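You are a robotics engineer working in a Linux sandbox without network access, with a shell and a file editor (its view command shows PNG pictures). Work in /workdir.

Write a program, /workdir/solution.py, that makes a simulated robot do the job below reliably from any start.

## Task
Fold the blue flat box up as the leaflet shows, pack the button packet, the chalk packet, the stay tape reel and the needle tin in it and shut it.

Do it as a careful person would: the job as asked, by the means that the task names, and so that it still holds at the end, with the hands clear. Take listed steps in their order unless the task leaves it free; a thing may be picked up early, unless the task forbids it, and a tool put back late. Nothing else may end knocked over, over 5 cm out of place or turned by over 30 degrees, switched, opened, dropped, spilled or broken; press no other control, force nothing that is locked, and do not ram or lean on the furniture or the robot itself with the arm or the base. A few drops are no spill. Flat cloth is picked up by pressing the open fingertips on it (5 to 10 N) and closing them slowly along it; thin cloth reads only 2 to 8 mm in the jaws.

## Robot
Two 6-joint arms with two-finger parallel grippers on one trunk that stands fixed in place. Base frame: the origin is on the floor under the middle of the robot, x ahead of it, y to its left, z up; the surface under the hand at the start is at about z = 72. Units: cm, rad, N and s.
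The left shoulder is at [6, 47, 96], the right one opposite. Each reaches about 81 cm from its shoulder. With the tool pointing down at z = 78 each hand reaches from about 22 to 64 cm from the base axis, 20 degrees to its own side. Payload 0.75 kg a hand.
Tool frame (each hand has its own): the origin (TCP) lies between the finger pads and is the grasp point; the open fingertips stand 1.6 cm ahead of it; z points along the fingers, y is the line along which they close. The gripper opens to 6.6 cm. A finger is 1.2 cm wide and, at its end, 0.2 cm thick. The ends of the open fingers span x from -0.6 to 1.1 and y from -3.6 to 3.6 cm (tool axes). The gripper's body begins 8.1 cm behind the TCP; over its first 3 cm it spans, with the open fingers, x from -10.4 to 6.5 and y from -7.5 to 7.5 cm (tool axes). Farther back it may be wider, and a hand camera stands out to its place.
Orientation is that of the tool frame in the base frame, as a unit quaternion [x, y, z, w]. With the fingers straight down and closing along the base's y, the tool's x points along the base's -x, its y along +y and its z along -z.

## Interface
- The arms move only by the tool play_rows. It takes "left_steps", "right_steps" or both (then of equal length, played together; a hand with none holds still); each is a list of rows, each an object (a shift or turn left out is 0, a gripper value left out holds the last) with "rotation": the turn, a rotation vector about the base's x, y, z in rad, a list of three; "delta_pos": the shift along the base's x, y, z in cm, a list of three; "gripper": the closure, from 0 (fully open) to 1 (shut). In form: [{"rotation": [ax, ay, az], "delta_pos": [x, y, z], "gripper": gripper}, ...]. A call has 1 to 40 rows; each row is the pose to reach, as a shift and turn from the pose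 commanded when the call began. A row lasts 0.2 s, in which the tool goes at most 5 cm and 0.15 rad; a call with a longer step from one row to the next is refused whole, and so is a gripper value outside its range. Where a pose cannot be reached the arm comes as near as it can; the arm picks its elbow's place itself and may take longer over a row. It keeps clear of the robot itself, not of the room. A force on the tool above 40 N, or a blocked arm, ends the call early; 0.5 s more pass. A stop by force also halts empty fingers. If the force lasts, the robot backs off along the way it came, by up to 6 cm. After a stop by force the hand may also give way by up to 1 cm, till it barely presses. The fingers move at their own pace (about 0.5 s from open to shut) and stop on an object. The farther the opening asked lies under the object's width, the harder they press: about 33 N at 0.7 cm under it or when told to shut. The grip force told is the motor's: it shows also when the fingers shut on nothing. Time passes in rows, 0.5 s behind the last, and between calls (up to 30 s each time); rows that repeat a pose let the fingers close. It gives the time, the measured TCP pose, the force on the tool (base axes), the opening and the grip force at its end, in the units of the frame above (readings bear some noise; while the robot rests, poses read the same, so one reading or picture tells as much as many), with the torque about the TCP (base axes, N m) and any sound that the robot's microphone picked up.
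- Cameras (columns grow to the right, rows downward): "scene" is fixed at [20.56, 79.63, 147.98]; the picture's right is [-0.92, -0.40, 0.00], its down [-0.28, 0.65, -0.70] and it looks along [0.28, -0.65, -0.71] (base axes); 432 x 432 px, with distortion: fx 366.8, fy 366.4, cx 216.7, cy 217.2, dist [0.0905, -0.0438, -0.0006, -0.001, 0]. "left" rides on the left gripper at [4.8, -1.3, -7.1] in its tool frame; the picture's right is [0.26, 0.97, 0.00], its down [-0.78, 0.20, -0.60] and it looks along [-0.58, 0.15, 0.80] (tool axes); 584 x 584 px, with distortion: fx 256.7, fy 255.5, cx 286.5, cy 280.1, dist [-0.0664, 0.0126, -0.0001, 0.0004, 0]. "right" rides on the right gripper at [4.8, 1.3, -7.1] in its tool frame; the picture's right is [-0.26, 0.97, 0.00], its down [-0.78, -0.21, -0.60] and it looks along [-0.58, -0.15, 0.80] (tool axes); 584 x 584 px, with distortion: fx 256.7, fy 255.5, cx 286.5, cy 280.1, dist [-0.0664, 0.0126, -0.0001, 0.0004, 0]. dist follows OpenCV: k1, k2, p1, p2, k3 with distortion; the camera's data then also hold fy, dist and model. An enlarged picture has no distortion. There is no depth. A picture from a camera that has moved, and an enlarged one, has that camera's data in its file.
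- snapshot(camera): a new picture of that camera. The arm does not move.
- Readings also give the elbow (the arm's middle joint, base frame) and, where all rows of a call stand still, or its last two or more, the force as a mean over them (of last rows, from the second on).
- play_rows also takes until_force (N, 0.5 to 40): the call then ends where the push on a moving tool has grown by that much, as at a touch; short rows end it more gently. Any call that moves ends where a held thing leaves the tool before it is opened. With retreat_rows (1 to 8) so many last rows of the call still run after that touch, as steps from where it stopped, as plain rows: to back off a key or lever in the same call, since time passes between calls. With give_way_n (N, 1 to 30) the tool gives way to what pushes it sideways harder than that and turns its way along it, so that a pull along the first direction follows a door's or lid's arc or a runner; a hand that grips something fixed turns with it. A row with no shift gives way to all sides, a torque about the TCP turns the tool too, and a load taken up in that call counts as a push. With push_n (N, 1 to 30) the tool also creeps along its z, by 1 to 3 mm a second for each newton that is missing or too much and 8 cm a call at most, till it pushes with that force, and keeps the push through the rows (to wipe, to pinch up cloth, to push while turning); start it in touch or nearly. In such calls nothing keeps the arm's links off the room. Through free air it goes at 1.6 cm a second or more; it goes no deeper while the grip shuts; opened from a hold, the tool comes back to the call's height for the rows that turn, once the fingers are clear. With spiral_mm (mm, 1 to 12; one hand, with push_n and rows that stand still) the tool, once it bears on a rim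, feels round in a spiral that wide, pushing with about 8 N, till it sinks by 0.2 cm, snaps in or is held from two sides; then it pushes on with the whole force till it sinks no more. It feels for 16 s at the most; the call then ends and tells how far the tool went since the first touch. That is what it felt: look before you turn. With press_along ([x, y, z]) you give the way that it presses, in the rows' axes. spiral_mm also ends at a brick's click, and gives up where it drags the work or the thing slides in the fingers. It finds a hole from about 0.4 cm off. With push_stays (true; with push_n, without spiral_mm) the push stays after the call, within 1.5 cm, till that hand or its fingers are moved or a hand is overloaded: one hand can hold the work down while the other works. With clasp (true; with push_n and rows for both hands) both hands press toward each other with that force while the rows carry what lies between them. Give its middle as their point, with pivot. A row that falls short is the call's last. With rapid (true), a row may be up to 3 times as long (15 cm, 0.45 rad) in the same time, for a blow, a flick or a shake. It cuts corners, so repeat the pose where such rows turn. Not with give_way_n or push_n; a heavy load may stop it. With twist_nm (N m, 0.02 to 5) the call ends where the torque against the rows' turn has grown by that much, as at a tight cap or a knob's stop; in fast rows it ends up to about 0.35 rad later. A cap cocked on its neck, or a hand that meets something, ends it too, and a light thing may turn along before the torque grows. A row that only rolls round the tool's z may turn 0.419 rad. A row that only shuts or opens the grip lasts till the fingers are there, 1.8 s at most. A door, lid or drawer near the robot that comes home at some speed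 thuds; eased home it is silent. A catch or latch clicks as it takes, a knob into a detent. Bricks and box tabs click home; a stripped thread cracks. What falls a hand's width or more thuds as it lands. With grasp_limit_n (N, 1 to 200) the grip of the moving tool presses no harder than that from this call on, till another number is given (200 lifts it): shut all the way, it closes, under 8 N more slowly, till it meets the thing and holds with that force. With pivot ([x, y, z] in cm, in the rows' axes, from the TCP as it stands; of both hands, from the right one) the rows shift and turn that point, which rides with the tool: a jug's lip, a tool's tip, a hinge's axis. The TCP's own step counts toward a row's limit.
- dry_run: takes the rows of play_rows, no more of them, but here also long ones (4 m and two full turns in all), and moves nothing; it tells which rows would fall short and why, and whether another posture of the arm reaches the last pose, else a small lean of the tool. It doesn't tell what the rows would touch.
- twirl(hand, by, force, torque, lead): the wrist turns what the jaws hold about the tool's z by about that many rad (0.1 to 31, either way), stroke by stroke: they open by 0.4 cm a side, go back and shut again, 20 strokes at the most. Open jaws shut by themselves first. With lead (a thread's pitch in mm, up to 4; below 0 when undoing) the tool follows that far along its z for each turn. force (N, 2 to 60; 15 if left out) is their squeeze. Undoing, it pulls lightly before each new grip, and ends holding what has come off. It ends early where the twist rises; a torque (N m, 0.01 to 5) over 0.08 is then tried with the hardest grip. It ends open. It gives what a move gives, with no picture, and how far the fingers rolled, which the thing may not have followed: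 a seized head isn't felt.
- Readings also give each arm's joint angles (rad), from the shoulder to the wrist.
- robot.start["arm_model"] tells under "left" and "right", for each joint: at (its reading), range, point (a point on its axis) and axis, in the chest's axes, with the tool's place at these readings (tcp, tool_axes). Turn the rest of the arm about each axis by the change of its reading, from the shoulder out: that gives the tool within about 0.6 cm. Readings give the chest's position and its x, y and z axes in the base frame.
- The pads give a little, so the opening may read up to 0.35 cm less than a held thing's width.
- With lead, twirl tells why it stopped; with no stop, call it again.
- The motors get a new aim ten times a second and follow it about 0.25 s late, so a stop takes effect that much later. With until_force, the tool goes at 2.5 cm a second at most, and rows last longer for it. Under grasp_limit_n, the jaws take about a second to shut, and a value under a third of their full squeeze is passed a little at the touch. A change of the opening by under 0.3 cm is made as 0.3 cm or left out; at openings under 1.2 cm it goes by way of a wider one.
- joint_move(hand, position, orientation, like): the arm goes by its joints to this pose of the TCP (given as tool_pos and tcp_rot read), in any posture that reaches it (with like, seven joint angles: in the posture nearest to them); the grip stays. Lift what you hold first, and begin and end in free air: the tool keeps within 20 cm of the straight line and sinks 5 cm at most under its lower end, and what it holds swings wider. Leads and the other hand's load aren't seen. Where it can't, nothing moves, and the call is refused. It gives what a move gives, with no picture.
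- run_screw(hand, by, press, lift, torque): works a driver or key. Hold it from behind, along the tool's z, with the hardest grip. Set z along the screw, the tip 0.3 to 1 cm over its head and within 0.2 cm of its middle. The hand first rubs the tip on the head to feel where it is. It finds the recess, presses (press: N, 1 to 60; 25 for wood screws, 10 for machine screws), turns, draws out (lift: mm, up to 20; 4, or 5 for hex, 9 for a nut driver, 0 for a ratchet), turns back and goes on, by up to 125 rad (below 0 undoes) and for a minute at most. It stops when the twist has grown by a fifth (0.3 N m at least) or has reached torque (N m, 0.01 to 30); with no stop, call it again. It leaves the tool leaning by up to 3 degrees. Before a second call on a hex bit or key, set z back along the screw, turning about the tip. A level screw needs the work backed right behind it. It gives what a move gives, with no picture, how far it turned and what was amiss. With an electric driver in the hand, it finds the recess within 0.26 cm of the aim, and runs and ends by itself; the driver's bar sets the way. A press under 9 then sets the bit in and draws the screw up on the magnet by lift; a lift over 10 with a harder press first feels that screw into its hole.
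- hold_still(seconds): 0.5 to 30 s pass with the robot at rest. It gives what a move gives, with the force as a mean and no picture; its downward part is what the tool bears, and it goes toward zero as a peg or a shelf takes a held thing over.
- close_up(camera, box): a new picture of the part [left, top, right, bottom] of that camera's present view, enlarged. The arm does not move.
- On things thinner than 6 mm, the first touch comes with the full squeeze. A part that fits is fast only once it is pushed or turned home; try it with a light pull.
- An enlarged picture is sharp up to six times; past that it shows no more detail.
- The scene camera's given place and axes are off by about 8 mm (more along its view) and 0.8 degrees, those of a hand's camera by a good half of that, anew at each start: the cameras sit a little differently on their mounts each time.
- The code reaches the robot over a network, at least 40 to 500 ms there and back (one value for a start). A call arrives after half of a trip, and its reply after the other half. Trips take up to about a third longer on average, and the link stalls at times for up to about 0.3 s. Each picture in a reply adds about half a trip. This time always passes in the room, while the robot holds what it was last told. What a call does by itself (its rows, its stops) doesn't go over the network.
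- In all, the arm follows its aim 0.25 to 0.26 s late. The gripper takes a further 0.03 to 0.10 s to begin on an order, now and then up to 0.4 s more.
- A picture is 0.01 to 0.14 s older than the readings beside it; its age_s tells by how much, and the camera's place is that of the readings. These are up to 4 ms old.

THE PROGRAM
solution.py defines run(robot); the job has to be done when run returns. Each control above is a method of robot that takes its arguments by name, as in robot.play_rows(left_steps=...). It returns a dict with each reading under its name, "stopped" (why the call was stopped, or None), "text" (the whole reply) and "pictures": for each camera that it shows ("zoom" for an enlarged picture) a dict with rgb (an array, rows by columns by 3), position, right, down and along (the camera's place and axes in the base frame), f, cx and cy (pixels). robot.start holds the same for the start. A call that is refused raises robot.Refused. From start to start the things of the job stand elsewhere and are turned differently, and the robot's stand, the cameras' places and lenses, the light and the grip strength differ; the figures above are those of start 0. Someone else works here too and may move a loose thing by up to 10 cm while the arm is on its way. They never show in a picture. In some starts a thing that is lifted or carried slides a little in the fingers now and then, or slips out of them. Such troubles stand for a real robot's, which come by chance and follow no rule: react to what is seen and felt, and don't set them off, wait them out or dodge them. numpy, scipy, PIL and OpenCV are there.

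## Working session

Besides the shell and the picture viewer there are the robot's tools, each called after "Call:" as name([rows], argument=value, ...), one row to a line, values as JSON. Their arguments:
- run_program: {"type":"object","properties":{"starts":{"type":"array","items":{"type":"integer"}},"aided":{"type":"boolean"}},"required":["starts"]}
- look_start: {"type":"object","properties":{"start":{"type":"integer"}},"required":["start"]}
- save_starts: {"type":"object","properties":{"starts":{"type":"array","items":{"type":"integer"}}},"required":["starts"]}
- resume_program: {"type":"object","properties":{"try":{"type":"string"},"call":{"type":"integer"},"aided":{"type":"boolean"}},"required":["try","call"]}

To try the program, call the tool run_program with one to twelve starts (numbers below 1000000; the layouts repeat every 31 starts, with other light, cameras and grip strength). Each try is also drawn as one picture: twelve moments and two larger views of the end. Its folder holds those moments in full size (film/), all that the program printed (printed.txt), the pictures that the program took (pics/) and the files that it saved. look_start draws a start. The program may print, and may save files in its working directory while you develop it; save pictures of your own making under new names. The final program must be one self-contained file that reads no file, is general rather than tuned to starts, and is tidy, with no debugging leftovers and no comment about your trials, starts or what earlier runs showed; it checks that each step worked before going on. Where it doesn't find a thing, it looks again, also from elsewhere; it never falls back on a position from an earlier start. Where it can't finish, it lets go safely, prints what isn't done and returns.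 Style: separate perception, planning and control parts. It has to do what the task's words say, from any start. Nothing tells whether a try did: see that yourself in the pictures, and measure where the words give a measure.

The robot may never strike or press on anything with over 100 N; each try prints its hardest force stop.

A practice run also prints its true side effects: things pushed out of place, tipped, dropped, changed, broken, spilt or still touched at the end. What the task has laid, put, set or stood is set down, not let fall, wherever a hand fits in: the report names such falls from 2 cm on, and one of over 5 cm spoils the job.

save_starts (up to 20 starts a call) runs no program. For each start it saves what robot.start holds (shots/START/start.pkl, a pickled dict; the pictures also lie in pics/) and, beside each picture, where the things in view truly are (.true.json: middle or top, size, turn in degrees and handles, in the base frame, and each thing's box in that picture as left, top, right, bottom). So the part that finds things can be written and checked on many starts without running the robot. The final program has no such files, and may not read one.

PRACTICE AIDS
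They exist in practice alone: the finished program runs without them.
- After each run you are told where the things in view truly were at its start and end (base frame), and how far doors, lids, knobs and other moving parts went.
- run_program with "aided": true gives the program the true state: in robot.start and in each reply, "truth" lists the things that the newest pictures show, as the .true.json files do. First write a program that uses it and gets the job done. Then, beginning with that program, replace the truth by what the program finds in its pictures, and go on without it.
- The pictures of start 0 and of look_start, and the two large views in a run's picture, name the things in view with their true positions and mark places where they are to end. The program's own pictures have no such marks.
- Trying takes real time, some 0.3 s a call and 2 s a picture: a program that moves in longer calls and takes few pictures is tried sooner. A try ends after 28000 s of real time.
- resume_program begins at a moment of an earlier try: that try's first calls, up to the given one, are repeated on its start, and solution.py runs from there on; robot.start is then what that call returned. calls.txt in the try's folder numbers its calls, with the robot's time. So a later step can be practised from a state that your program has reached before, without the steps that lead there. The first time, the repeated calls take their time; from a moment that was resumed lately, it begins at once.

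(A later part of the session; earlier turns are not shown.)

```bash
cd /workdir && cat src/o_packer.py
```

```text
# ---------------------------------------------------------------- control: packing and shutting

class Packer(Folder):
    """Brings the items into the folded tray with whichever hand suits."""

    def __init__(self, robot):
        super().__init__(robot)
        self.items = wanted_items()

    def other(self, arm):
        return self.right if arm is self.left else self.left

    def relocate(self, rate):
        """Slide the tray, with whatever lies in it, to the site that is rated best; False if there is none."""
        self.tries["relocate"] += 1
        move = self.tries["relocate"] < 10 and relocation(self.carton, self.room, self.left.linkage, self.left.joints, rate)
        if move:
            self.park(self.right)
            self.perform(move)
        return bool(move)

    def shutting_site(self):
        while min(easiest(plan(self.carton), arm.linkage, self.room, arm.joints)[2]
                  for plan, arm in ((tuck_ways, self.right), (hook_ways, self.left))) < 0.08:
            if not self.relocate(lambda sites: packing_scores(sites, self.tracker.linkages, [], [])):
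                raise Trouble("no place was found for the box that both hands reach")

    def calibrate(self, arm):
        """Learn the other arm's errors from pictures of the tray, whose place is known."""
        self.tries["calibrate"] += 1
        self.park(self.other(arm))
        for _ in range(2):
            pictures = self.tour(arm, self.carton.pose([0, 2, 3]), 7)
            trial = self.tracker.expecting(self.carton, 0.2, 0.5, {})
            trial.fit(pictures, (40, 40, 30, 30, 20, 20, 14, 10, 7, 5, 3, 3))
            if rim_share(trial, pictures) > 0.55:
                return self.tracker.adopt(trial)
        raise Trouble(f"the {arm.hand} hand's camera did not make out the box")

    def support(self, point, item=None):
        """The point, at the height of what the item would stand on there."""
        height = TABLE_Z
        if (np.abs(self.carton.pose.inverse()(point)[:2]) < [9.2, 7.4]).all():
            below = [other for other in self.others(item) if np.linalg.norm((other.pose.p - point)[:2]) < 2.0]
            height = TABLE_Z + CARD + ITEM_HEIGHT * len(below)
        elif self.board and np.abs(self.board.inverse()(point)[:2]).max() < BOARD_SIDE / 2:
            height = BOARD_Z
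        return np.array([*point[:2], height])

    def spot(self, item, picture, middle, radius):
        """Note where the item lies, if the picture shows it within the radius."""
        camera = self.tracker.camera(picture)[0]
        pose, score = TopView(picture, camera, self.support(middle, item), radius).find(item)
        if score > 0.4 and abs(self.support(pose.p, item)[2] - pose.p[2]) > 0.1:
            pose, score = TopView(picture, camera, self.support(pose.p, item), 3.0).find(item)
        found = score > (0.7 if radius > 2.5 else 0.6)
        if found:
            item.pose = pose
            item.place = self.carton.pose.inverse() @ pose if is_inside(item, self.carton) else None
        return found

    def spot_below(self, item, arm, middle):
        """Whether the hand's camera shows the item at or near the spot; else it is sought all round."""
        picture = arm.snapshot()
        if self.spot(item, picture, middle, 6.0) or self.spot(item, picture, middle, 2.0):
            return True
        self.search([item], middle)
        return False

    def overviews(self, target):
        """Pictures of a spot on the table, one after another, each from another side."""
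        eyes = []
        for arm in (self.left, self.right) if target[1] > 0 else (self.right, self.left):
            mount = self.tracker.mount(arm.hand)
            poses, postures = reachable_views(arm.linkage, self.room, view_poses(mount, target, 25, (90, 72, 55)),
                                              TABLE_Z + 11)
            for _ in range(min(2, len(poses))):
                cameras = np.array([pose(mount.p) for pose in poses])
                merits = 0.3 * cameras[:, 2] - 0.3 * np.abs(postures - arm.joints).sum(1)
                index = np.argmax(merits - sum(4 * np.exp(-np.linalg.norm(cameras - eye, axis=1) / 10) for eye in eyes))
                eyes.append(cameras[index])
                self.park(self.other(arm))
                if self.travel(arm, postures[index]):
                    yield arm.snapshot()

    def search(self, items, first):
        """Look for the items about a spot, then in the tray, on the board and all round."""
        spots = [first, self.carton.pose.p] + ([self.board.p] if self.board else [])
        ring = [middle + 16 * turn_deg(EZ, bearing)[:, 0] for middle in (first, spots[-1]) for bearing in range(0, 360, 72)]
        for target, views in [(spot, 3) for spot in spots] + [(spot, 1) for spot in ring]:
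            for picture in islice(self.overviews(self.support(target)), views):
                items = [item for item in items if not self.spot(item, picture, target, 15.0)]
                if not items:
                    return
        for item in items:
            item.pose = item.place = None

    def others(self, item):
        for other in self.items:
            if other.place:
                other.pose = self.carton.pose @ other.place
        return [other for other in self.items if other.pose and other is not item]

    def next_transfer(self, todo):
        """The ease, hand, way and item of the next transfer; None if the tray has been moved instead.

        An item that reaches no free place wherever the tray stands is laid on top of another.
        """
        linkages, others = self.tracker.linkages, self.others(None)
        grips = {item: grips_for(self.carton, item, self.others(item), linkages, self.room) for item in todo}
        tops = [tuple(item.place.p + ITEM_HEIGHT * EZ) for item in others if item.place and item.place.p[2] < 1]
        for places in filter(None, (free_places(self.carton, others), tops)):
            plan = packing_plan(self.carton, grips, places, linkages, self.room)
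            if not plan or (not self.tries["relocate"] and (len(plan) < len(todo) or plan[0][0] < 0.2)):
                if self.relocate(lambda sites: packing_scores(sites, linkages, places, list(grips.values()))):
                    return None
            if plan:
                return plan[0]
        raise Trouble(f"the {todo[0].name} cannot be brought to the box")

    def pack(self):
        self.search([item for item in self.items if not item.place],
                    self.board.p if self.board else np.array([42.0, -12.0, TABLE_Z]))
        self.fetch()
        unseen = [item for item in self.others(None) if item.place]
        for picture in islice(self.overviews(self.carton.pose.p), 3):
            if not (unseen := [item for item in unseen if not self.spot(item, picture, item.pose.p, 2.0)]):
                break
        if astray := unseen + [item for item in self.items if not item.pose]:
            self.search(astray, self.carton.pose.p)
        self.fetch()

    def fetch(self):
        """Bring in the items that have been found outside the tray."""
        while todo := [item for item in self.items if item.pose and not item.place and self.tries[item.name] < 9]:
            if transfer := self.next_transfer(todo):
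                _, hand, way, item = transfer
                if hand == "right" and not self.tries["calibrate"]:
                    self.calibrate(self.right)
                    self.search(todo, np.mean([item.pose.p for item in todo], 0))
                else:
                    self.transfer(item, self.arms[hand], way)

    def transfer(self, item, arm, way):
        """Bring an item along the way, unless it is found to have moved, and see where it has got to."""
        self.tries[item.name] += 1
        self.park(self.other(arm))
        planned = item.pose
        if not self.travel(arm, way.merit(arm.linkage, self.room)[0][0, 0]) or not self.spot_below(item, arm, planned.p):
            return
        shift, spun = item.pose.p - planned.p, wrap_deg(4 * (item.pose.yaw - planned.yaw)) / 4
        if np.linalg.norm(shift) > 1.5 or abs(spun) > 15:
            return
        start = Pose(way.poses[0].p + shift, turn_deg(EZ, spun) @ way.poses[0].R)
        path = densified([start, Pose([*start.p[:2], way.poses[1].p[2]], start.R), *way.poses[2:-1]], 2.0)
        place, undisturbed = self.carton.pose.inverse() @ way.poses[-1], True
        try:
            self.pick(arm, start.shifted(-0.4 * EZ * self.tries["missed", item.name]))
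            self.play(arm, path + path[-1:] * 2, holding=True)
            if undisturbed := self.glance(arm):
                self.set_down(arm, self.carton.pose @ place)
        except Mishap:
            self.tries["missed", item.name] += arm.pose.p[2] < start.p[2] + 3
        if arm.is_holding:
            self.put_back(arm, path, start)
        released = arm.pose([TIP_X, 0, 1.0])
        arm.glide(arm.pose.shifted(EZ * max(0.5, CARRY_Z + 1 - arm.pose.p[2])), opening=arm.opening + 0.1, rest=0)
        arm.grip(FULL_OPENING, grasp_limit_n=200)
        self.spot_below(item, arm, released)
        if not undisturbed:
            self.look(arm, [self.carton], 5, 20, {})

    def lower(self, arm, pose):
        """Come straight down to a pose, the last part gently; False if something is in the way well above it."""
        above = pose.shifted(1.7 * EZ)
        if not arm.glide(Pose([*pose.p[:2], arm.pose.p[2]], pose.R), above, step=1.0, holding=arm.is_holding):
            return False
        arm.settle(above, 0.15, 2)
        for _ in range(3):
            arm.glide(pose, step=0.35, until_force=9)
            if arm.force[2] > 5 or arm.pose.p[2] < pose.p[2] + 0.15:
                break
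        return arm.pose.p[2] < pose.p[2] + 1.1

    def pick(self, arm, pose):
        """Grip an item lightly, with the fingertips just off the ground."""
        if not self.lower(arm, pose):
            raise Mishap
        if arm.force[2] > 4:
            arm.glide(arm.loaded(arm.force).shifted(0.6 * EZ))
        self.play(arm, [arm.pose] * 3, 0.0, grasp_limit_n=10)
        if not 3.2 < arm.opening < 5.6:
            arm.grip(FULL_OPENING, grasp_limit_n=200)
            raise Mishap

    def set_down(self, arm, pose):
        if not self.lower(arm, pose.shifted(-0.1 * EZ)):
            raise Mishap
        arm.play([arm.pose] * 3, arm.opening + 1.1, grasp_limit_n=200)

    def put_back(self, arm, path, start):
        back = path[np.argmin([pose_gap(arm.pose, pose) for pose in path])::-1]
        arm.glide(*[pose for pose in back if pose.p[2] > CARRY_Z - 0.1] or back[:1], holding=True)
        self.lower(arm, start)
        arm.play([arm.pose] * 3, FULL_OPENING, grasp_limit_n=200)


class Job(Packer):
    """Shuts the lid with both hands."""

    def trace(self, arm, keys, step):
        """Go through poses, each with its opening."""
        for pose, opening, _ in keys:
            path = densified([arm.pose, pose], step, 0.07)
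            self.play(arm, path + path[-1:] * 2, [*np.linspace(arm.opening, opening, len(path) + 1)[1:], opening, opening])

    def see_lid(self, cartons, pictures):
        """See how the lid stands while the left hand holds the back wall; it is like one of the cartons."""
        priors = [self.tracker.expecting(carton, 0.5, 3, {"back wall": 2.5, "lid": 7, "lid flap": 7}) for carton in cartons]
        pictures = [*pictures, self.right.snapshot(), self.left.snapshot()]
        self.tracker.adopt(max((follow_carton(prior, pictures) for prior in priors),
                               key=lambda trial: rim_share(trial, pictures) + rim_share(trial, pictures, "lid")))

    def bring_lid_over(self, hook, flip):
        """The right hand backs the tray while the left one pushes the lid over, and then rises above the lid."""
        parts = tuck_parts(self.carton, flip)
        self.descend(self.right, tuck_ways(self.carton)[FLIPS.index(flip)], *parts["back"][0][:2])
        self.descend(self.left, hook, hook.poses[0], HOOK_OPENING)
        if not self.left.glide(*hook.poses[1:], step=0.7, rest=3):
            raise Mishap
        self.trace(self.right, parts["rise"][:1], 1.5)
        picture = self.right.snapshot()
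        self.trace(self.right, parts["rise"][1:], 1.5)
        self.see_lid([self.carton.changed(AJAR)], [picture])

    def tuck_flap(self, flip):
        """Tuck the flap in and let go of the lid to see whether it stays; if not, bend the flap farther."""
        for deeper in (0.0, 0.35, 0.7):
            ajar, parts = self.carton, tuck_parts(self.carton, flip, deeper)
            self.trace(self.right, parts["meet"], 0.8)
            self.trace(self.right, parts["tuck"] + parts["free"], 0.4)
            self.trace(self.right, parts["meet"][:1] + parts["rise"][1:], 1.5)
            self.see_lid([ajar.changed(TUCKED), ajar], [])
            if is_tucked(self.carton):
                return
        raise Mishap

    def press_home(self, flip):
        """Hold the lid down flush for a while, so that its creases settle."""
        over, home = tuck_parts(self.carton, flip)["home"]
        self.trace(self.right, [over], 1.5)
        self.trace(self.right, [home], 0.4)
        self.right.wait(30)

    def close_lid(self):
        self.park(self.left)
        if not (tuck := self.reach(self.right, tuck_ways)) or not (hook := self.reach(self.left, hook_ways)):
            return
        before = self.carton.angles
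        with suppress(Mishap):
            self.bring_lid_over(hook, tuck.flip)
            self.tuck_flap(tuck.flip)
            self.press_home(tuck.flip)
        self.leave(self.right, 3.0)
        self.park(self.right)
        self.leave(self.left, 4.0)
        spreads = {"back wall": 1.5, "lid": 5} if is_tucked(self.carton) else {"back wall": 7, "lid": 10, "lid flap": 8}
        self.look(self.left, [self.carton.changed({**before, **angles}) for angles in (SPRUNG_OPEN, SHUT, {})], 1.0, 5,
                  spreads)

    def press_lid(self):
        self.park(self.left)
        if way := self.reach(self.right, home_ways):
            with suppress(Mishap):
                self.press_home(way.flip)
            self.leave(self.right, 3.0)
            self.park(self.right)
            self.look(self.left, [self.carton], 1.0, 5, {"lid": 5})

    def shut(self):
        while not is_tucked(self.carton):
            self.tries["shut"] += 1
            if self.tries["shut"] > 5:
                raise Trouble("the lid would not stay down")
            self.shutting_site()
            if not self.tries["calibrate"]:
                self.calibrate(self.right)
            self.close_lid()
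        for _ in range(3):
            if lid_slope(self.carton) < FLUSH:
                self.press_lid()
        self.park(self.left)

    def persist(self, step):
        """Do a step of the job; after trouble let go, find the box anew and take the step up where it stands."""
        for _ in range(3):
            try:
                return step()
            except Trouble:
                self.let_go()
                self.park(self.right)
                self.look(self.left, [self.carton], 5, 20, {name: 10 for name in FOLDS if self.carton.angles[name] > 3})
        return step()

    def undone(self):
        """What is still to be done, as far as it is known."""
        folded = is_rolled(self.carton) and self.body.clicks >= 2
        return (["folding the box up with both tabs home"] * (not folded)
                + [f"packing the {item.name}" for item in self.items if not item.place]
                + ["shutting the lid flush"] * int(lid_slope(self.carton) < FLUSH))


def run(robot):
    job = Job(robot)
    try:
        job.survey()
        for step in (job.fold, job.pack, job.shut):
            job.persist(step)
    except Trouble as trouble:
        print(f"Stopped, because {trouble}.")
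        job.let_go()
    undone = job.undone()
    print(f"Not done: {', '.join(undone)}." if undone else "The box is folded, packed and shut.")
```

```bash
cd /workdir && cat src/m_bench.py src/k_arm.py
```

```text
# ---------------------------------------------------------------- control: looking and getting about

PARKED = {"left": (28.0, 52.0, 104.0), "right": (28.0, -42.0, 104.0)}
SEARCH_SPOTS = [(40, 20), (40, 45), (40, 0)]


class Bench:
    """The two arms at the table, with all that is known of it."""

    def __init__(self, robot):
        self.body = body = Body(robot)
        self.first = {name: body.picture(name, data) for name, data in robot.start["pictures"].items()}
        hands = ("left", "right")
        chest = np.array(robot.start["chest position"])
        self.tracker = Tracker({hand: Linkage(robot.start["arm_model"][hand], chest) for hand in hands},
                               {hand: body.read_pose(hand).inverse() @ self.first[hand].pose for hand in hands})
        self.arms = {hand: Arm(body, self.tracker, hand) for hand in hands}
        self.left, self.right = self.arms.values()
        self.room, self.board = Room(), None
        for hand in hands:
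            self.first[hand].hide_fingers(self.tracker.mount(hand), FULL_OPENING, 20)

    @property
    def carton(self):
        return self.tracker.carton

    def swing_is_clear(self, arm, start, end):
        poses = [arm.linkage.tool(q) for q in np.linspace(start, end, 14)[1:-1]]
        p, R = stacked(poses)
        lowest = (p[:, None] + np.einsum("nij,mj->nmi", R, HAND_POINTS))[..., 2].min()
        floor = min(ceiling(self.carton), arm.linkage.tool(start).p[2], arm.linkage.tool(end).p[2]) - 1.0
        points = rim_points(self.carton)
        gap = min(min(hand_gap(pose, points), np.linalg.norm(points - pose.p + 1.5 * EZ, axis=1).min() - 1) for pose in poses)
        return min(self.room.clearance(p, R).min(), gap) > 1 and min(p[:, 2].min(), lowest + 2) > floor

    def travel(self, arm, joints):
        """Take the hand through free air to a posture, higher up or by a detour if need be; False if it cannot."""
        start = arm.joints
        routes = [[joints]] + [[(start + joints) / 2 - [0, rise, 0, 0, 0, 0], joints] for rise in (0.2, 0.4, 0.6)]
        clear = [route for route in routes if all(self.swing_is_clear(arm, *leg) for leg in zip([start] + route, route))]
        routes = (clear or routes[-1:])[:2] + [[self.parked(arm), joints]]
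        return any(all(arm.swing(posture) for posture in route) for route in routes)

    @staticmethod
    def parked(arm):
        return arm.linkage.solve(np.array(PARKED[arm.hand]), axes_from(-EZ, EY))[0]

    def park(self, arm):
        if np.abs(arm.joints - self.parked(arm)).max() > 0.2:
            self.travel(arm, self.parked(arm))

    def leave(self, arm, back):
        """Draw the fingers back along themselves, then rise over the carton and open them."""
        drawn = arm.pose.shifted(-back * arm.pose.R[:, 2])
        arm.glide(drawn, rest=0)
        arm.glide(drawn.shifted(EZ * max(0.5, ceiling(self.carton) + 1 - drawn.p[2])), opening=FULL_OPENING,
                  rest=2, grasp_limit_n=200)

    def let_go(self):
        """Set down whatever a hand holds, and draw both hands up and away."""
        for arm in self.arms.values():
            if arm.is_holding:
                arm.glide(Pose([*arm.pose.p[:2], TABLE_Z + 2], arm.pose.R), step=0.5, until_force=6)
            arm.grip(arm.opening + 1.5, grasp_limit_n=200)
            self.leave(arm, 3.0)

    def scene_picture(self, points=None, margin=30):
        """A picture from the fixed camera, enlarged to show just these points if any are given."""
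        if points is None:
            return self.body.picture("scene", self.body.call("snapshot", camera="scene")["pictures"]["scene"])
        whole = self.first["scene"]
        pixels = whole.project(points, self.tracker.camera(whole)[0])
        size = min(np.ptp(pixels, axis=0).max() + margin, whole.size.min() - 1)
        corner = np.clip((pixels.min(0) + pixels.max(0) - size) / 2, 0, whole.size - 1 - size)
        reply = self.body.call("close_up", camera="scene", box=[int(v) for v in (*corner, *(corner + size))])
        return self.body.picture("scene", reply["pictures"]["zoom"])

    def tour(self, arm, target, count):
        """Pictures of the target out of several postures, which also show where the fingertips are."""
        pictures = []
        for posture in calibration_postures(arm.linkage, self.room, self.tracker.mount(arm.hand), target,
                                            arm.joints, count):
            if self.travel(arm, posture):
                pictures.append(arm.snapshot())
        self.tracker.fit_fingertips(arm.hand, pictures)
        for picture in pictures:
            picture.hide_fingers(self.tracker.mount(arm.hand), FULL_OPENING, 6)
        return pictures

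    def survey(self):
        """Find the flat blank, learn the left arm's errors on it, and map the free table round it."""
        self.park(self.right)
        self.park(self.left)
        overviews, untaught = [self.first["scene"], self.first["left"]], copy.copy(self.tracker)
        for spot in SEARCH_SPOTS:
            overviews += [self.scene_picture(), self.left.snapshot()]
            guesses = blank_guesses(self.tracker, overviews)
            self.tracker.carton = guesses[0] if guesses else Carton.on_table(*spot, 0)
            pictures = self.tour(self.left, self.carton.pose([0, 3, 0]), 7)
            self.park(self.left)
            pictures.append(self.scene_picture(rim_points(self.carton)))
            if fit_blank(self.tracker, pictures) > 0.5:
                break
            self.tracker.adopt(untaught)
            overviews = []
        else:
            raise Trouble("the flat box was not found")
        bare = bare_table(self.tracker, overviews + pictures)
        self.room.learn(bare, self.carton)
        self.board = find_board(self.tracker, overviews + pictures, bare)
        if self.board:
            self.room.lower(self.board(rectangle(BOARD_SIDE + 7, BOARD_SIDE + 7)), 3.0)

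    def look(self, arm, cartons, shift, yaw, folds):
        """Find the carton anew. It should be like the first of the cartons, within these cm and degrees."""
        priors = [self.tracker.expecting(carton, shift, yaw, folds) for carton in cartons]
        self.tracker.adopt(priors[0])
        loose = [name for name in FOLDS if self.tracker.doubt(name) > 4]
        pictures, eyes = [], []
        for count in range(1, 6):
            posture = telling_view(self.tracker, self.room, arm.hand, self.first[arm.hand], arm.joints, loose, eyes)
            if posture is not None:
                self.travel(arm, posture)
                eyes.append(arm.linkage.tool(posture)(self.tracker.mount(arm.hand).p))
                pictures.append(arm.snapshot())
            if posture is None or count == 3:
                pictures.append(self.scene_picture(rim_points(self.carton), 90))
                priors += [prior.expecting(prior.carton, 6, 25, {name: 20 for name in loose}) for prior in priors]
            if count == 4:
                priors.append(priors[0].expecting(priors[0].carton, 6, 25, {name: 25 for name in FOLDS}))
            if count > 1:
                self.tracker.adopt(max((follow_carton(prior, pictures) for prior in priors),
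                                       key=lambda trial: rim_share(trial, pictures)))
                self.tracker.adopt(self.tracker.expecting(self.carton, 0, 0, {}))
                if is_convincing(self.tracker, pictures, loose):
                    return
        if rim_share(self.tracker, pictures) < 0.4:
            raise Trouble("the box was lost from sight")

    def glance(self, arm):
        """Whether the carton still lies where it did, by a picture that also sharpens its place."""
        pictures = [arm.snapshot()]
        hits, total = self.tracker.agreement(pictures, lenient=True)
        found = follow_carton(self.tracker.expecting(self.carton, 3, 10, {}), pictures)
        moved = pose_gap(found.carton.pose, self.carton.pose) > 0.6 and found.agreement(pictures)[0] > 1.2 * hits + 8
        if moved or hits < 0.3 * total - 10:
            return False
        self.tracker.adopt(self.tracker.expecting(self.carton, 0.1, 0.3, {}))
        self.tracker.fit(pictures, (5, 4, 3))
        return True

    def reach(self, arm, plan):
        """Bring the open hand over the start of the best way that the plan gives; None if the carton has moved."""
        index, posture, ease = easiest(plan(self.carton), arm.linkage, self.room, arm.joints)
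        if ease < -0.05 or not self.travel(arm, posture):
            raise Trouble("the box lies out of reach")
        if not self.glance(arm):
            self.look(arm, [self.carton], 5, 20, {})
            return None
        ways = plan(self.carton)
        return ways[min(index, len(ways) - 1)]


# ---------------------------------------------------------------- control: the arms

class Body:
    """The link to the robot, with its latest readings."""

    def __init__(self, robot):
        self.robot, self.readings, self.clicks = robot, dict(robot.start), 0

    def call(self, control, **arguments):
        try:
            reply = getattr(self.robot, control)(**arguments)
        except self.robot.Refused as refusal:
            raise Trouble(f"{control} was refused: {refusal}") from None
        self.readings.update(reply)
        self.clicks += sum(line.count("click") for line in reply["text"].splitlines() if line.startswith("heard"))
        return reply

    def joints(self, hand):
        return np.array(self.readings[hand + "_joint angles"])[JOINTS]

    def read_pose(self, hand):
        return Pose(self.readings[hand + "_tool_pos"],
                    Rotation.from_quat(self.readings[hand + "_tcp_rot"]).as_matrix())

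    def picture(self, camera, data):
        return Picture(camera, data, None if camera == "scene" else self.joints(camera))


class Arm:
    """One arm, driven in true poses: the tracker's joint offsets are taken out of every command."""

    def __init__(self, body, tracker, hand):
        self.body, self.tracker, self.hand = body, tracker, hand
        self.linkage = tracker.linkages[hand]

    @property
    def joints(self):
        return self.body.joints(self.hand) + self.tracker.offsets(self.hand)

    @property
    def pose(self):
        as_read = self.linkage.tool(self.body.joints(self.hand))
        return self.linkage.tool(self.joints) @ as_read.inverse() @ self.body.read_pose(self.hand)

    @property
    def opening(self):
        return self.body.readings[self.hand + "_grip_width"]

    @property
    def is_holding(self):
        return self.opening > 1.2 and self.body.readings[self.hand + "_grip_force"] > 3

    @property
    def force(self):
        return np.array(self.body.readings[self.hand + "_wrist_force"])

    @property
    def torque(self):
        return np.array(self.body.readings[self.hand + "_wrist_torque"])

    def fingertip(self, side):
        return self.pose([TIP_X, side * self.opening / 2, TIP_Z])

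    def play(self, poses, openings=None, holding=False, **options):
        """Pass through the poses, one to a row; False if stopped by a force or, when holding, by a lost grip."""
        joints, _ = self.linkage.track(np.array([pose.p for pose in poses]), np.array([pose.R for pose in poses]),
                                       self.joints)
        anchor = last = self.body.read_pose(self.hand)
        aims = []
        for q, opening in zip(joints, np.broadcast_to(np.nan if openings is None else openings, len(poses))):
            aim = self.linkage.tool(q - self.tracker.offsets(self.hand))
            aims += [(pose, opening) for pose in densified([last, aim], ROW_SHIFT, ROW_TURN)]
            last = aim
        releases = 0 if holding else 3
        while aims:
            rows = []
            for aim, opening in aims[:40]:
                rows.append({"delta_pos": (aim.p - anchor.p).tolist(),
                             "rotation": rotvec_of(aim.R @ anchor.R.T).tolist()})
                if np.isfinite(opening):
                    rows[-1]["gripper"] = float(np.clip(1 - opening / FULL_OPENING, 0, 1))
            stopped = self.body.call("play_rows", **{self.hand + "_steps": rows}, **options)["stopped"]
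            if not stopped:
                anchor, aims = aim, aims[40:]
            elif releases and "left the tool" in stopped:
                anchor, releases = self.body.read_pose(self.hand), releases - 1
                aims = aims[np.argmin([pose_gap(anchor, pose) for pose, _ in aims[:40]]):]
            else:
                return False
        return True

    def glide(self, *poses, step=2.0, opening=None, rest=1, **options):
        """Go straight from pose to pose, at most step cm to a row."""
        path = densified([self.pose, *poses], step)
        return self.play(path + path[-1:] * rest, opening, **options)

    def settle(self, pose, within=0.12, tries=4):
        """Take out what the soft joints leave of a move."""
        for _ in range(tries):
            if pose_gap(self.pose, pose) < within:
                break
            self.glide(pose)

    def loaded(self, force):
        """The pose to command so that the tool, held where it is, pushes with this much more force."""
        tool, points, axes = self.linkage.chain(self.joints)
        torques = np.cross(axes, tool.p - points) @ np.asarray(force) / 100
        return self.linkage.tool(self.joints + torques / JOINT_STIFFNESS) @ tool.inverse() @ self.pose

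    def press(self, force, within=2.5):
        """Bear down on what the tool touches till it pushes back with this force; False if it does not."""
        for _ in range(6):
            missing = force - self.force
            if np.linalg.norm(missing) < within:
                return True
            self.play([self.loaded(-0.8 * missing) if self.force[2] > 7 else self.pose.shifted(-0.25 * EZ)] * 2)
        return False

    def unload(self):
        self.play([self.loaded(self.force)] * 2)

    def wait(self, seconds):
        self.body.call("hold_still", seconds=seconds)

    def grip(self, opening, **options):
        return self.play([self.pose], opening, **options)

    def swing(self, joints):
        """Go through free air to a posture; False if the robot finds no way there."""
        as_read = joints - self.tracker.offsets(self.hand)
        pose = self.linkage.tool(as_read)
        try:
            reply = self.body.call("joint_move", hand=self.hand, position=pose.p.tolist(),
                                   orientation=Rotation.from_matrix(pose.R).as_quat().tolist(),
                                   like=np.insert(as_read, 2, 0.0).tolist())
        except Trouble:
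            return False
        if reply["stopped"]:
            raise Trouble("the arm met something on its way")
        return True

    def snapshot(self):
        picture = self.body.picture(self.hand, self.body.call("snapshot", camera=self.hand)["pictures"][self.hand])
        picture.hide_fingers(self.tracker.mount(self.hand), self.opening, 6)
        if self.is_holding:
            picture.hide_load(self.tracker.mount(self.hand))
        return picture
```

```bash
cd /workdir && cat src/l_packing.py src/i_sites.py
```

```text
# ---------------------------------------------------------------- planning: packing and shutting

PLACES = [(x, y, CARD / 2) for y in (3.6, -2.2) for x in (-3.9, 3.9)]
LEANS = (0, 15, -15, 28, -28, 40, -40)
HOOK_OPENING, FLUSH = 5.5, 177.5
CARRY_Z = TABLE_Z + 8.5
AJAR = {"back wall": 90.0, "lid": 53.0}
TUCKED = {"back wall": 90.0, "lid": 83.0, "lid flap": 92.0}
SHUT = {"back wall": 89.0, "lid": 91.0, "lid flap": 88.0, "left lid wing": 88.0, "right lid wing": 88.0}
SPRUNG_OPEN = {"back wall": 50.0, "lid": 50.0}


def grip_pose(foot, azimuth, lean):
    """The tool at an item's flanks: closing along this azimuth in the item's frame, and leaning about that line."""
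    across = turn_deg(EZ, azimuth)[:, 0]
    down = turn_deg(across, lean) @ -EZ
    return foot @ tool_at(1.15 * EZ + (0.7 - 0.5 * sind(abs(lean))) * down / cosd(lean), down, across)


def pick_ways(carton, item, others, lean):
    """Grips on an item whose fingers keep off the other items and the carton."""
    azimuths = range(0, 360, 30 if item.is_round else 90)
    things = np.vstack([rim_points(carton, 1)] + [other.pose(other.outline()[0] + ITEM_HEIGHT * EZ) for other in others])
    ways = []
    for azimuth in azimuths:
        pose = grip_pose(item.pose, azimuth, lean)
        fingers = pose([[TIP_X, side * 3.7, TIP_Z - 0.5] for side in (-1, 1)])
        gap = np.linalg.norm((fingers[:, None] - things)[..., :2], axis=-1).min()
        if gap > 0.5 and hand_gap(pose, things) > 0.5:
            span = item.width if azimuth % 180 else item.length
            cost = max(0.0, 1.5 - gap) / 3 + (span - item.width) / 10 + lean ** 2 / 7000
            ways.append(Way([pose], [carton], 0.0, cost, CARRY_Z))
    return ways


def place_ways(carton, place, lean):
    """Lower an item straight down to its place, with the fingers closing parallel to the front wall."""
    foot = carton.pose @ Pose(place)
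    ways = []
    for azimuth in (0, 180):
        pose = grip_pose(foot, azimuth, lean)
        shank = carton.pose.inverse()(pose.p - 3.0 / cosd(lean) * pose.R[:, 2])
        if shank[1] > -4.6:
            ways.append(Way([pose.shifted(7 * EZ), pose], [carton] * 2, 0.0, 0.0, CARRY_Z, foot=foot))
    return ways


def transfer_ways(carton, pick, place):
    """Lift an item, carry it level and lower it, turning it either way round; low if nothing stands in the way."""
    start, end = pick.poses[0], place.poses[-1]
    yaw, points, ways = Pose(R=end.R @ start.R.T).yaw, rim_points(carton), []
    for spun in (yaw, yaw - 360 * np.sign(yaw)):
        shares = np.linspace(0, 1, int(max(abs(spun) / 12, np.linalg.norm(end.p - start.p) / 3)) + 2)
        track = start.p + np.outer(shares, end.p - start.p)
        near = np.linalg.norm((track[:, None] - points)[..., :2], axis=-1).min(0) < 4.0
        height = max(CARRY_Z, points[near, 2].max(initial=0.0) + 3.5)
        carry = [Pose([x, y, height], turn_deg(EZ, share * spun) @ start.R) for share, (x, y, _) in zip(shares, track)]
        poses = [start, *carry, end]
        ways.append(Way(poses, [carton] * len(poses), 0.0, pick.cost + (height - CARRY_Z) / 50, CARRY_Z, foot=place.foot))
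    return ways


def is_inside(item, carton):
    """Whether an item lies in the tray, clear of where the lid's wings and flap go down."""
    x, y, _ = carton.pose.inverse()(item.pose(item.outline()[0])).T
    return np.abs(x).max() < 8.2 and y.min() > -5.8 and y.max() < 7.5


def free_places(carton, others):
    """The places in the tray at which no other item is in the way of an item and the fingers."""
    points = np.vstack([[99.0] * 3] + [carton.pose.inverse()(item.pose(item.outline()[0])) for item in others])
    return [place for place in PLACES if (np.abs(points - place)[:, :2] - [3.7, 2.6]).max(1).min() > 0]


def rated(ways, linkage, room):
    """The ways that an arm can follow, each after its ease as lessened by its cost, the best first."""
    eases = [way.merit(linkage, room)[1][0] if way.fits() else -1.0 for way in ways]
    return sorted(((min(ease, 0.6) * np.exp(-2 * way.cost), way) for ease, way in zip(eases, ways) if ease > 0.1),
                  key=lambda entry: -entry[0])


def grips_for(carton, item, others, linkages, room):
    """For each hand and lean with which the item can be picked up, the rated ways to do so."""
    grips = {(hand, lean): rated(pick_ways(carton, item, others, lean), linkages[hand], room)
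             for hand in linkages for lean in LEANS}
    return {key: picks for key, picks in grips.items() if picks}


def best_transfer(carton, grips, place, linkages, room):
    """The ease, the hand and the way that best bring an item to the place."""
    pairs = [(min(picking, placing), hand, pick, way) for (hand, lean), picks in grips.items()
             for placing, way in rated(place_ways(carton, place, lean), linkages[hand], room)
             for picking, pick in picks[:6]]
    options = [(-1.0, None, None)]
    for hope, hand, pick, way in sorted(pairs, key=lambda pair: -pair[0])[:20]:
        options += [(ease, hand, way) for ease, way in rated(transfer_ways(carton, pick, way), linkages[hand], room)]
        if any(ease > 0.7 * hope for ease, _, _ in options):
            break
    return max(options, key=lambda option: option[0])


def worth(ease):
    return np.interp(ease, [0.0, 0.04, 0.5], [0, 1, 1.6])


def packing_plan(carton, grips, places, linkages, room):
    """For as many items as may be, each to its own place: ease, hand, way and item; the hardest comes first.

    The front places suit fewer grips, so they are given away first.
    """
    options = {(item, place): (*best_transfer(carton, grips[item], place, linkages, room), item)
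               for item in grips for place in places}
    count = min(len(grips), len(places))
    pairs = max((list(zip(items, order)) for items in combinations(grips, count) for order in permutations(places, count)),
                key=lambda pairs: sum(worth(options[pair][0]) * (1 - 0.02 * pair[1][1]) for pair in pairs))
    return sorted((options[pair] for pair in pairs if options[pair][1]), key=lambda option: option[0])


def lid_slope(carton):
    return carton.angles["back wall"] + carton.angles["lid"]


def is_tucked(carton):
    """The lid stays down by itself only when its flap is caught behind the front wall."""
    return lid_slope(carton) > 163


def hook_pose(carton, flip, steepest):
    """The upper fingertip lies on the outside of the lid, the lower one behind the back wall."""
    crease, slope = carton.crease("back wall"), lid_slope(carton)
    along = np.interp(slope, [72, 100], [11.7, 5.0])
    overhang = (PANELS["lid"].length - along) * np.tan(np.radians(max(0.0, 200 - steepest - slope)))
    standoff = CARD / 2 + np.interp(slope, [110, 150], [0.25, 0.05]) + overhang
    point = crease.inverse()(carton.placements()["lid"](PANELS["lid"].hinge + [0, along, -standoff]))[[0, 2]]
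    backing = np.degrees(np.arcsin(np.clip((CARD / 2 - point[0]) / HOOK_OPENING, 0, 1)))
    return fork_pose(crease, flip, -1, point, min(steepest, 180 - backing), HOOK_OPENING)


def lid_at(carton, slope, flap=None):
    return carton.changed({"lid": slope - carton.angles["back wall"], "lid flap": flap or carton.angles["lid flap"]})


def hook_ways(carton):
    """From behind, push the back wall up and the lid over till it is ajar."""
    upright = carton.changed({"back wall": 88.0, "lid": np.clip(carton.angles["lid"], 12.0, 50.0)})
    states = morph(carton.changed({"lid": carton.angles["lid"] - 7}), upright, carton.changed(AJAR), step=4.0)
    return [Way([hook_pose(state, flip, steepest) for state in states], states, cost=cost)
            for steepest, cost in ((135, 0.0), (125, 0.1)) for flip in FLIPS]


# The upper fingertip rides on the lid while the lower one bends the flap in and then draws out over the front wall.
# Lid's slope, flap's angle, upper fingertip's distance from the flap's crease, tool's slope, opening.
TUCK_KEYS = {"meet": [(136, 64, 1.0, 76, 4.6), (156, 64, 1.0, 76, 4.2)],
             "tuck": [(156, 78, 1.4, 62, 3.3), (156, 118, 2.1, 44, 2.7), (168, 112, 1.8, 44, 2.0)],
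             "free": [(169, 95, 1.5, 55, 3.0), (170, 92, 1.5, 60, 4.4), (174, 92, 1.5, 60, 4.4)],
             "home": [(166, 92, 1.5, 60, 4.4), (180.5, 90, 1.5, 60, 4.4)]}


def tuck_parts(carton, flip, deeper=0.0):
    """For each part of the tuck, the poses of the hand in front, each with its opening and the carton's state."""
    crease, length = carton.crease("front wall"), PANELS["lid"].length
    ajar = carton if lid_slope(carton) > 130 else carton.changed(AJAR)
    keys = {"back": [((0.45, 3.0), 55, 0.3, carton)],
            "rise": [((4.0, 7.0), 55, 0.3, ajar), ((3.5, 14.5), 65, 4.6, ajar)]}
    for part, rows in TUCK_KEYS.items():
        for slope, flap, behind, tool_slope, opening in rows:
            state = lid_at(ajar, slope, flap)
            along = length - behind - deeper * (flap > 100)
            point = crease.inverse()(state.placements()["lid"](PANELS["lid"].hinge + [0, along, -CARD / 2]))
            keys.setdefault(part, []).append((point[[0, 2]], tool_slope, opening, state))
    return {part: [(fork_pose(crease, flip, -1, point, 180 - slope, opening), opening, state)
                   for point, slope, opening, state in rows] for part, rows in keys.items()}


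def tuck_ways(carton):
    """From the front: back the tray, rise over the lid when that is ajar, and shut it with its flap tucked in."""
    courses = {flip: list(zip(*sum(tuck_parts(carton, flip).values(), []))) for flip in FLIPS}
    return [Way(list(poses), list(states), clears=TABLE_Z + 9, flip=flip) for flip, (poses, _, states) in courses.items()]


def home_ways(carton):
    """Press down a lid whose flap is tucked in."""
    return [Way([key[0] for key in tuck_parts(carton, flip)["home"]], [carton] * 2, 2.0, flip=flip) for flip in FLIPS]


def shutting_ease(sites, linkages):
    ease = sites.ease(tuck_ways(sites.carton), linkages["right"], np.ones(len(sites.yaws), bool))
    return np.minimum(ease, sites.ease(hook_ways(sites.carton), linkages["left"], ease > 0.1))


def packing_scores(sites, linkages, places, grips):
    """Scores each site by how many items can be brought to it with their grips, and by how it suits the shutting."""
    shutting = np.clip(shutting_ease(sites, linkages) / 0.5, 0, 1)
    if not grips:
        return 3 * shutting
    wanted = np.abs(wrap_deg(sites.yaws + sites.carton.pose.yaw)) < 60
    placing = {(place, hand, lean): sites.ease(place_ways(sites.carton, place, lean), linkages[hand], wanted)
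               for place in places for hand, lean in {key for options in grips for key in options}}
    packing = [{place: np.max([0 * shutting] + [np.minimum(picks[0][0], placing[place, hand, lean] - 0.12)
                                                for (hand, lean), picks in options.items()], 0) for place in places}
               for options in grips]
    scores = np.max([sum(worth(item[place]) for item, place in zip(packing, order)) for order in permutations(places)], 0)
    return scores + 2 * shutting * (scores > 1)


# ---------------------------------------------------------------- planning: ways to move, and sites for the carton

HAND_BOXES = np.array([[(-3.0, -7.5, -11.0), (3.0, 7.5, -8.1)], [(-10.4, -2.3, -12.0), (0.0, 2.3, -8.1)],
                       [(3.5, -3.0, -9.0), (6.5, 3.0, -6.0)], [(-4.0, -4.0, -22.0), (4.0, 4.0, -11.0)]])


def rim_points(carton, every=3):
    placed = list(carton.placements().values())
    R, p = np.array([pose.R for pose in placed]), np.array([pose.p for pose in placed])
    return np.einsum("nij,nj->ni", R[RIM_PANEL[::every]], RIM_POINT[::every]) + p[RIM_PANEL[::every]]


def hand_gap(pose, points):
    """How near the hand's body comes to any of the points."""
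    local = pose.inverse()(points)[:, None]
    return np.maximum(HAND_BOXES[:, 0] - local, local - HAND_BOXES[:, 1]).max(-1).min()


def ceiling(carton):
    """The height at which the fingers pass over the carton and the small things on the table."""
    return max(TABLE_Z + 9, rim_points(carton)[:, 2].max() + 4.5)


class Way:
    """One way to make a move: the tool's poses, led in from above, and the carton's state at each."""

    def __init__(self, poses, states, lead=5.0, cost=0.0, clears=None, **details):
        self.poses, self.states, self.cost = poses, states, cost
        self.hover = poses[0].shifted(-lead * poses[0].R[:, 2])
        self.top = self.hover.shifted(EZ * max(0.0, (clears or ceiling(states[0])) - self.hover.p[2]))
        self.__dict__.update(details)

    def fits(self):
        """Whether the hand's body keeps off the carton."""
        pairs = list(zip([self.hover] + self.poses, self.states[:1] + self.states))
        return min(hand_gap(pose, rim_points(state)) for pose, state in pairs[::2] + pairs[-1:]) > 0.2

    def outline(self):
        states = self.states[::max(1, len(self.states) // 5)] + self.states[-1:]
        points = np.vstack([rim_points(state, 5) for state in states])
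        return points[np.unique(np.round(points[:, :2] / 2), axis=0, return_index=True)[1]]

    def merit(self, linkage, room, shifts=np.zeros((1, 3)), turns=np.eye(3)[None]):
        """The joints along the way and its ease, for the carton as it lies or moved by each turn and shift."""
        p, R = stacked(densified([self.top, self.top, self.hover, *self.poses], 2.0))
        return path_merit(linkage, room, np.einsum("gij,nj->gni", turns, p) + shifts[:, None], turns[:, None] @ R)


def easiest(ways, linkage, room, start):
    """Index, first posture and ease of the best of the ways, for an arm in the start posture."""
    rated = [(index, *way.merit(linkage, room)) for index, way in enumerate(ways) if way.fits()]
    if not rated:
        return None, None, -1.0
    index, q, ease = max(rated, key=lambda r: (
        min(r[2][0], 0.6) - ways[r[0]].cost * (r[2][0] > 0.1) - 0.02 * np.abs(r[1][0, 0] - start).sum()))
    return index, q[0, 0], float(ease[0])


def slide(carton, shift, yaw, shares):
    """Turns and shifts (shares along the last axis) that slide the carton by so much, spinning about its middle."""
    middle = rim_points(carton).mean(0)
    turns = spin(2, np.radians(np.multiply.outer(yaw, shares)))
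    return turns, middle + np.asarray(shift)[..., None, :] * shares[:, None] - turns @ middle


class Sites:
    """Places on the table that the carton could be slid to, and how well each suits some moves."""

    def __init__(self, carton, room, yaws=np.arange(-240, 241, 8)):
        self.carton, self.room = carton, room
        grid = np.array([(x, y, 0, yaw) for x in range(26, 57, 2) for y in range(0, 52, 2) for yaw in yaws], float)
        self.travels, self.yaws = (grid[:, :3] - rim_points(carton).mean(0)) * [1, 1, 0], grid[:, 3]
        self.turns, self.shifts = (a[:, 0] for a in slide(carton, self.travels, self.yaws, np.ones(1)))
        self.keep(self.moved(carton.pose.p[None])[:, 0, 0] > room.edge + 4)
        self.keep(room.berth(self.moved(rim_points(carton, 5))) > 1.0)

    def moved(self, points):
        return np.einsum("gij,nj->gni", self.turns, points) + self.shifts[:, None]

    def keep(self, chosen):
        self.travels, self.yaws, self.turns, self.shifts = (
            a[chosen] for a in (self.travels, self.yaws, self.turns, self.shifts))

    def ease(self, ways, linkage, wanted):
        """At each of the wanted sites, the ease of the best of the ways."""
        best = np.where(wanted, 0.0, 1.0)
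        for way in filter(Way.fits, ways):
            roomy = np.minimum(self.room.berth(self.moved(way.outline())) / 4,
                               (self.moved(stacked(way.poses)[0])[..., 0].min(1) - self.room.edge - 3) / 4)
            open_ = np.flatnonzero((roomy > best) & (best < 0.6))
            if len(open_):
                ease = way.merit(linkage, self.room, self.shifts[open_], self.turns[open_])[1] - way.cost
                best[open_] = np.maximum(best[open_], np.minimum(ease, roomy[open_]))
        return best * wanted

    def access(self, tools, linkage):
        """For each site, the ease of sliding the carton there with the hand in the best of these poses."""
        turns, shifts = slide(self.carton, self.travels, self.yaws, np.linspace(0, 1, 16))
        points = rim_points(self.carton, 7)
        berths = self.room.berth(np.einsum("gsij,nj->gsni", turns, points) + shifts[:, :, None])
        eases = [path_merit(linkage, self.room, turns @ tool.p + shifts, turns @ tool.R)[1] for tool in tools]
        return np.where(berths.min(1) >= np.minimum(0.5, berths[:, 0] - 0.3), np.max(eases, 0), -1.0)

    def distances(self, travel=(0, 0, 0), yaw=0.0):
        return np.linalg.norm(self.travels - travel, axis=1) + 0.25 * np.abs(self.yaws - yaw)

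    def pose(self, index):
        return Pose(self.shifts[index], self.turns[index]) @ self.carton.pose
```

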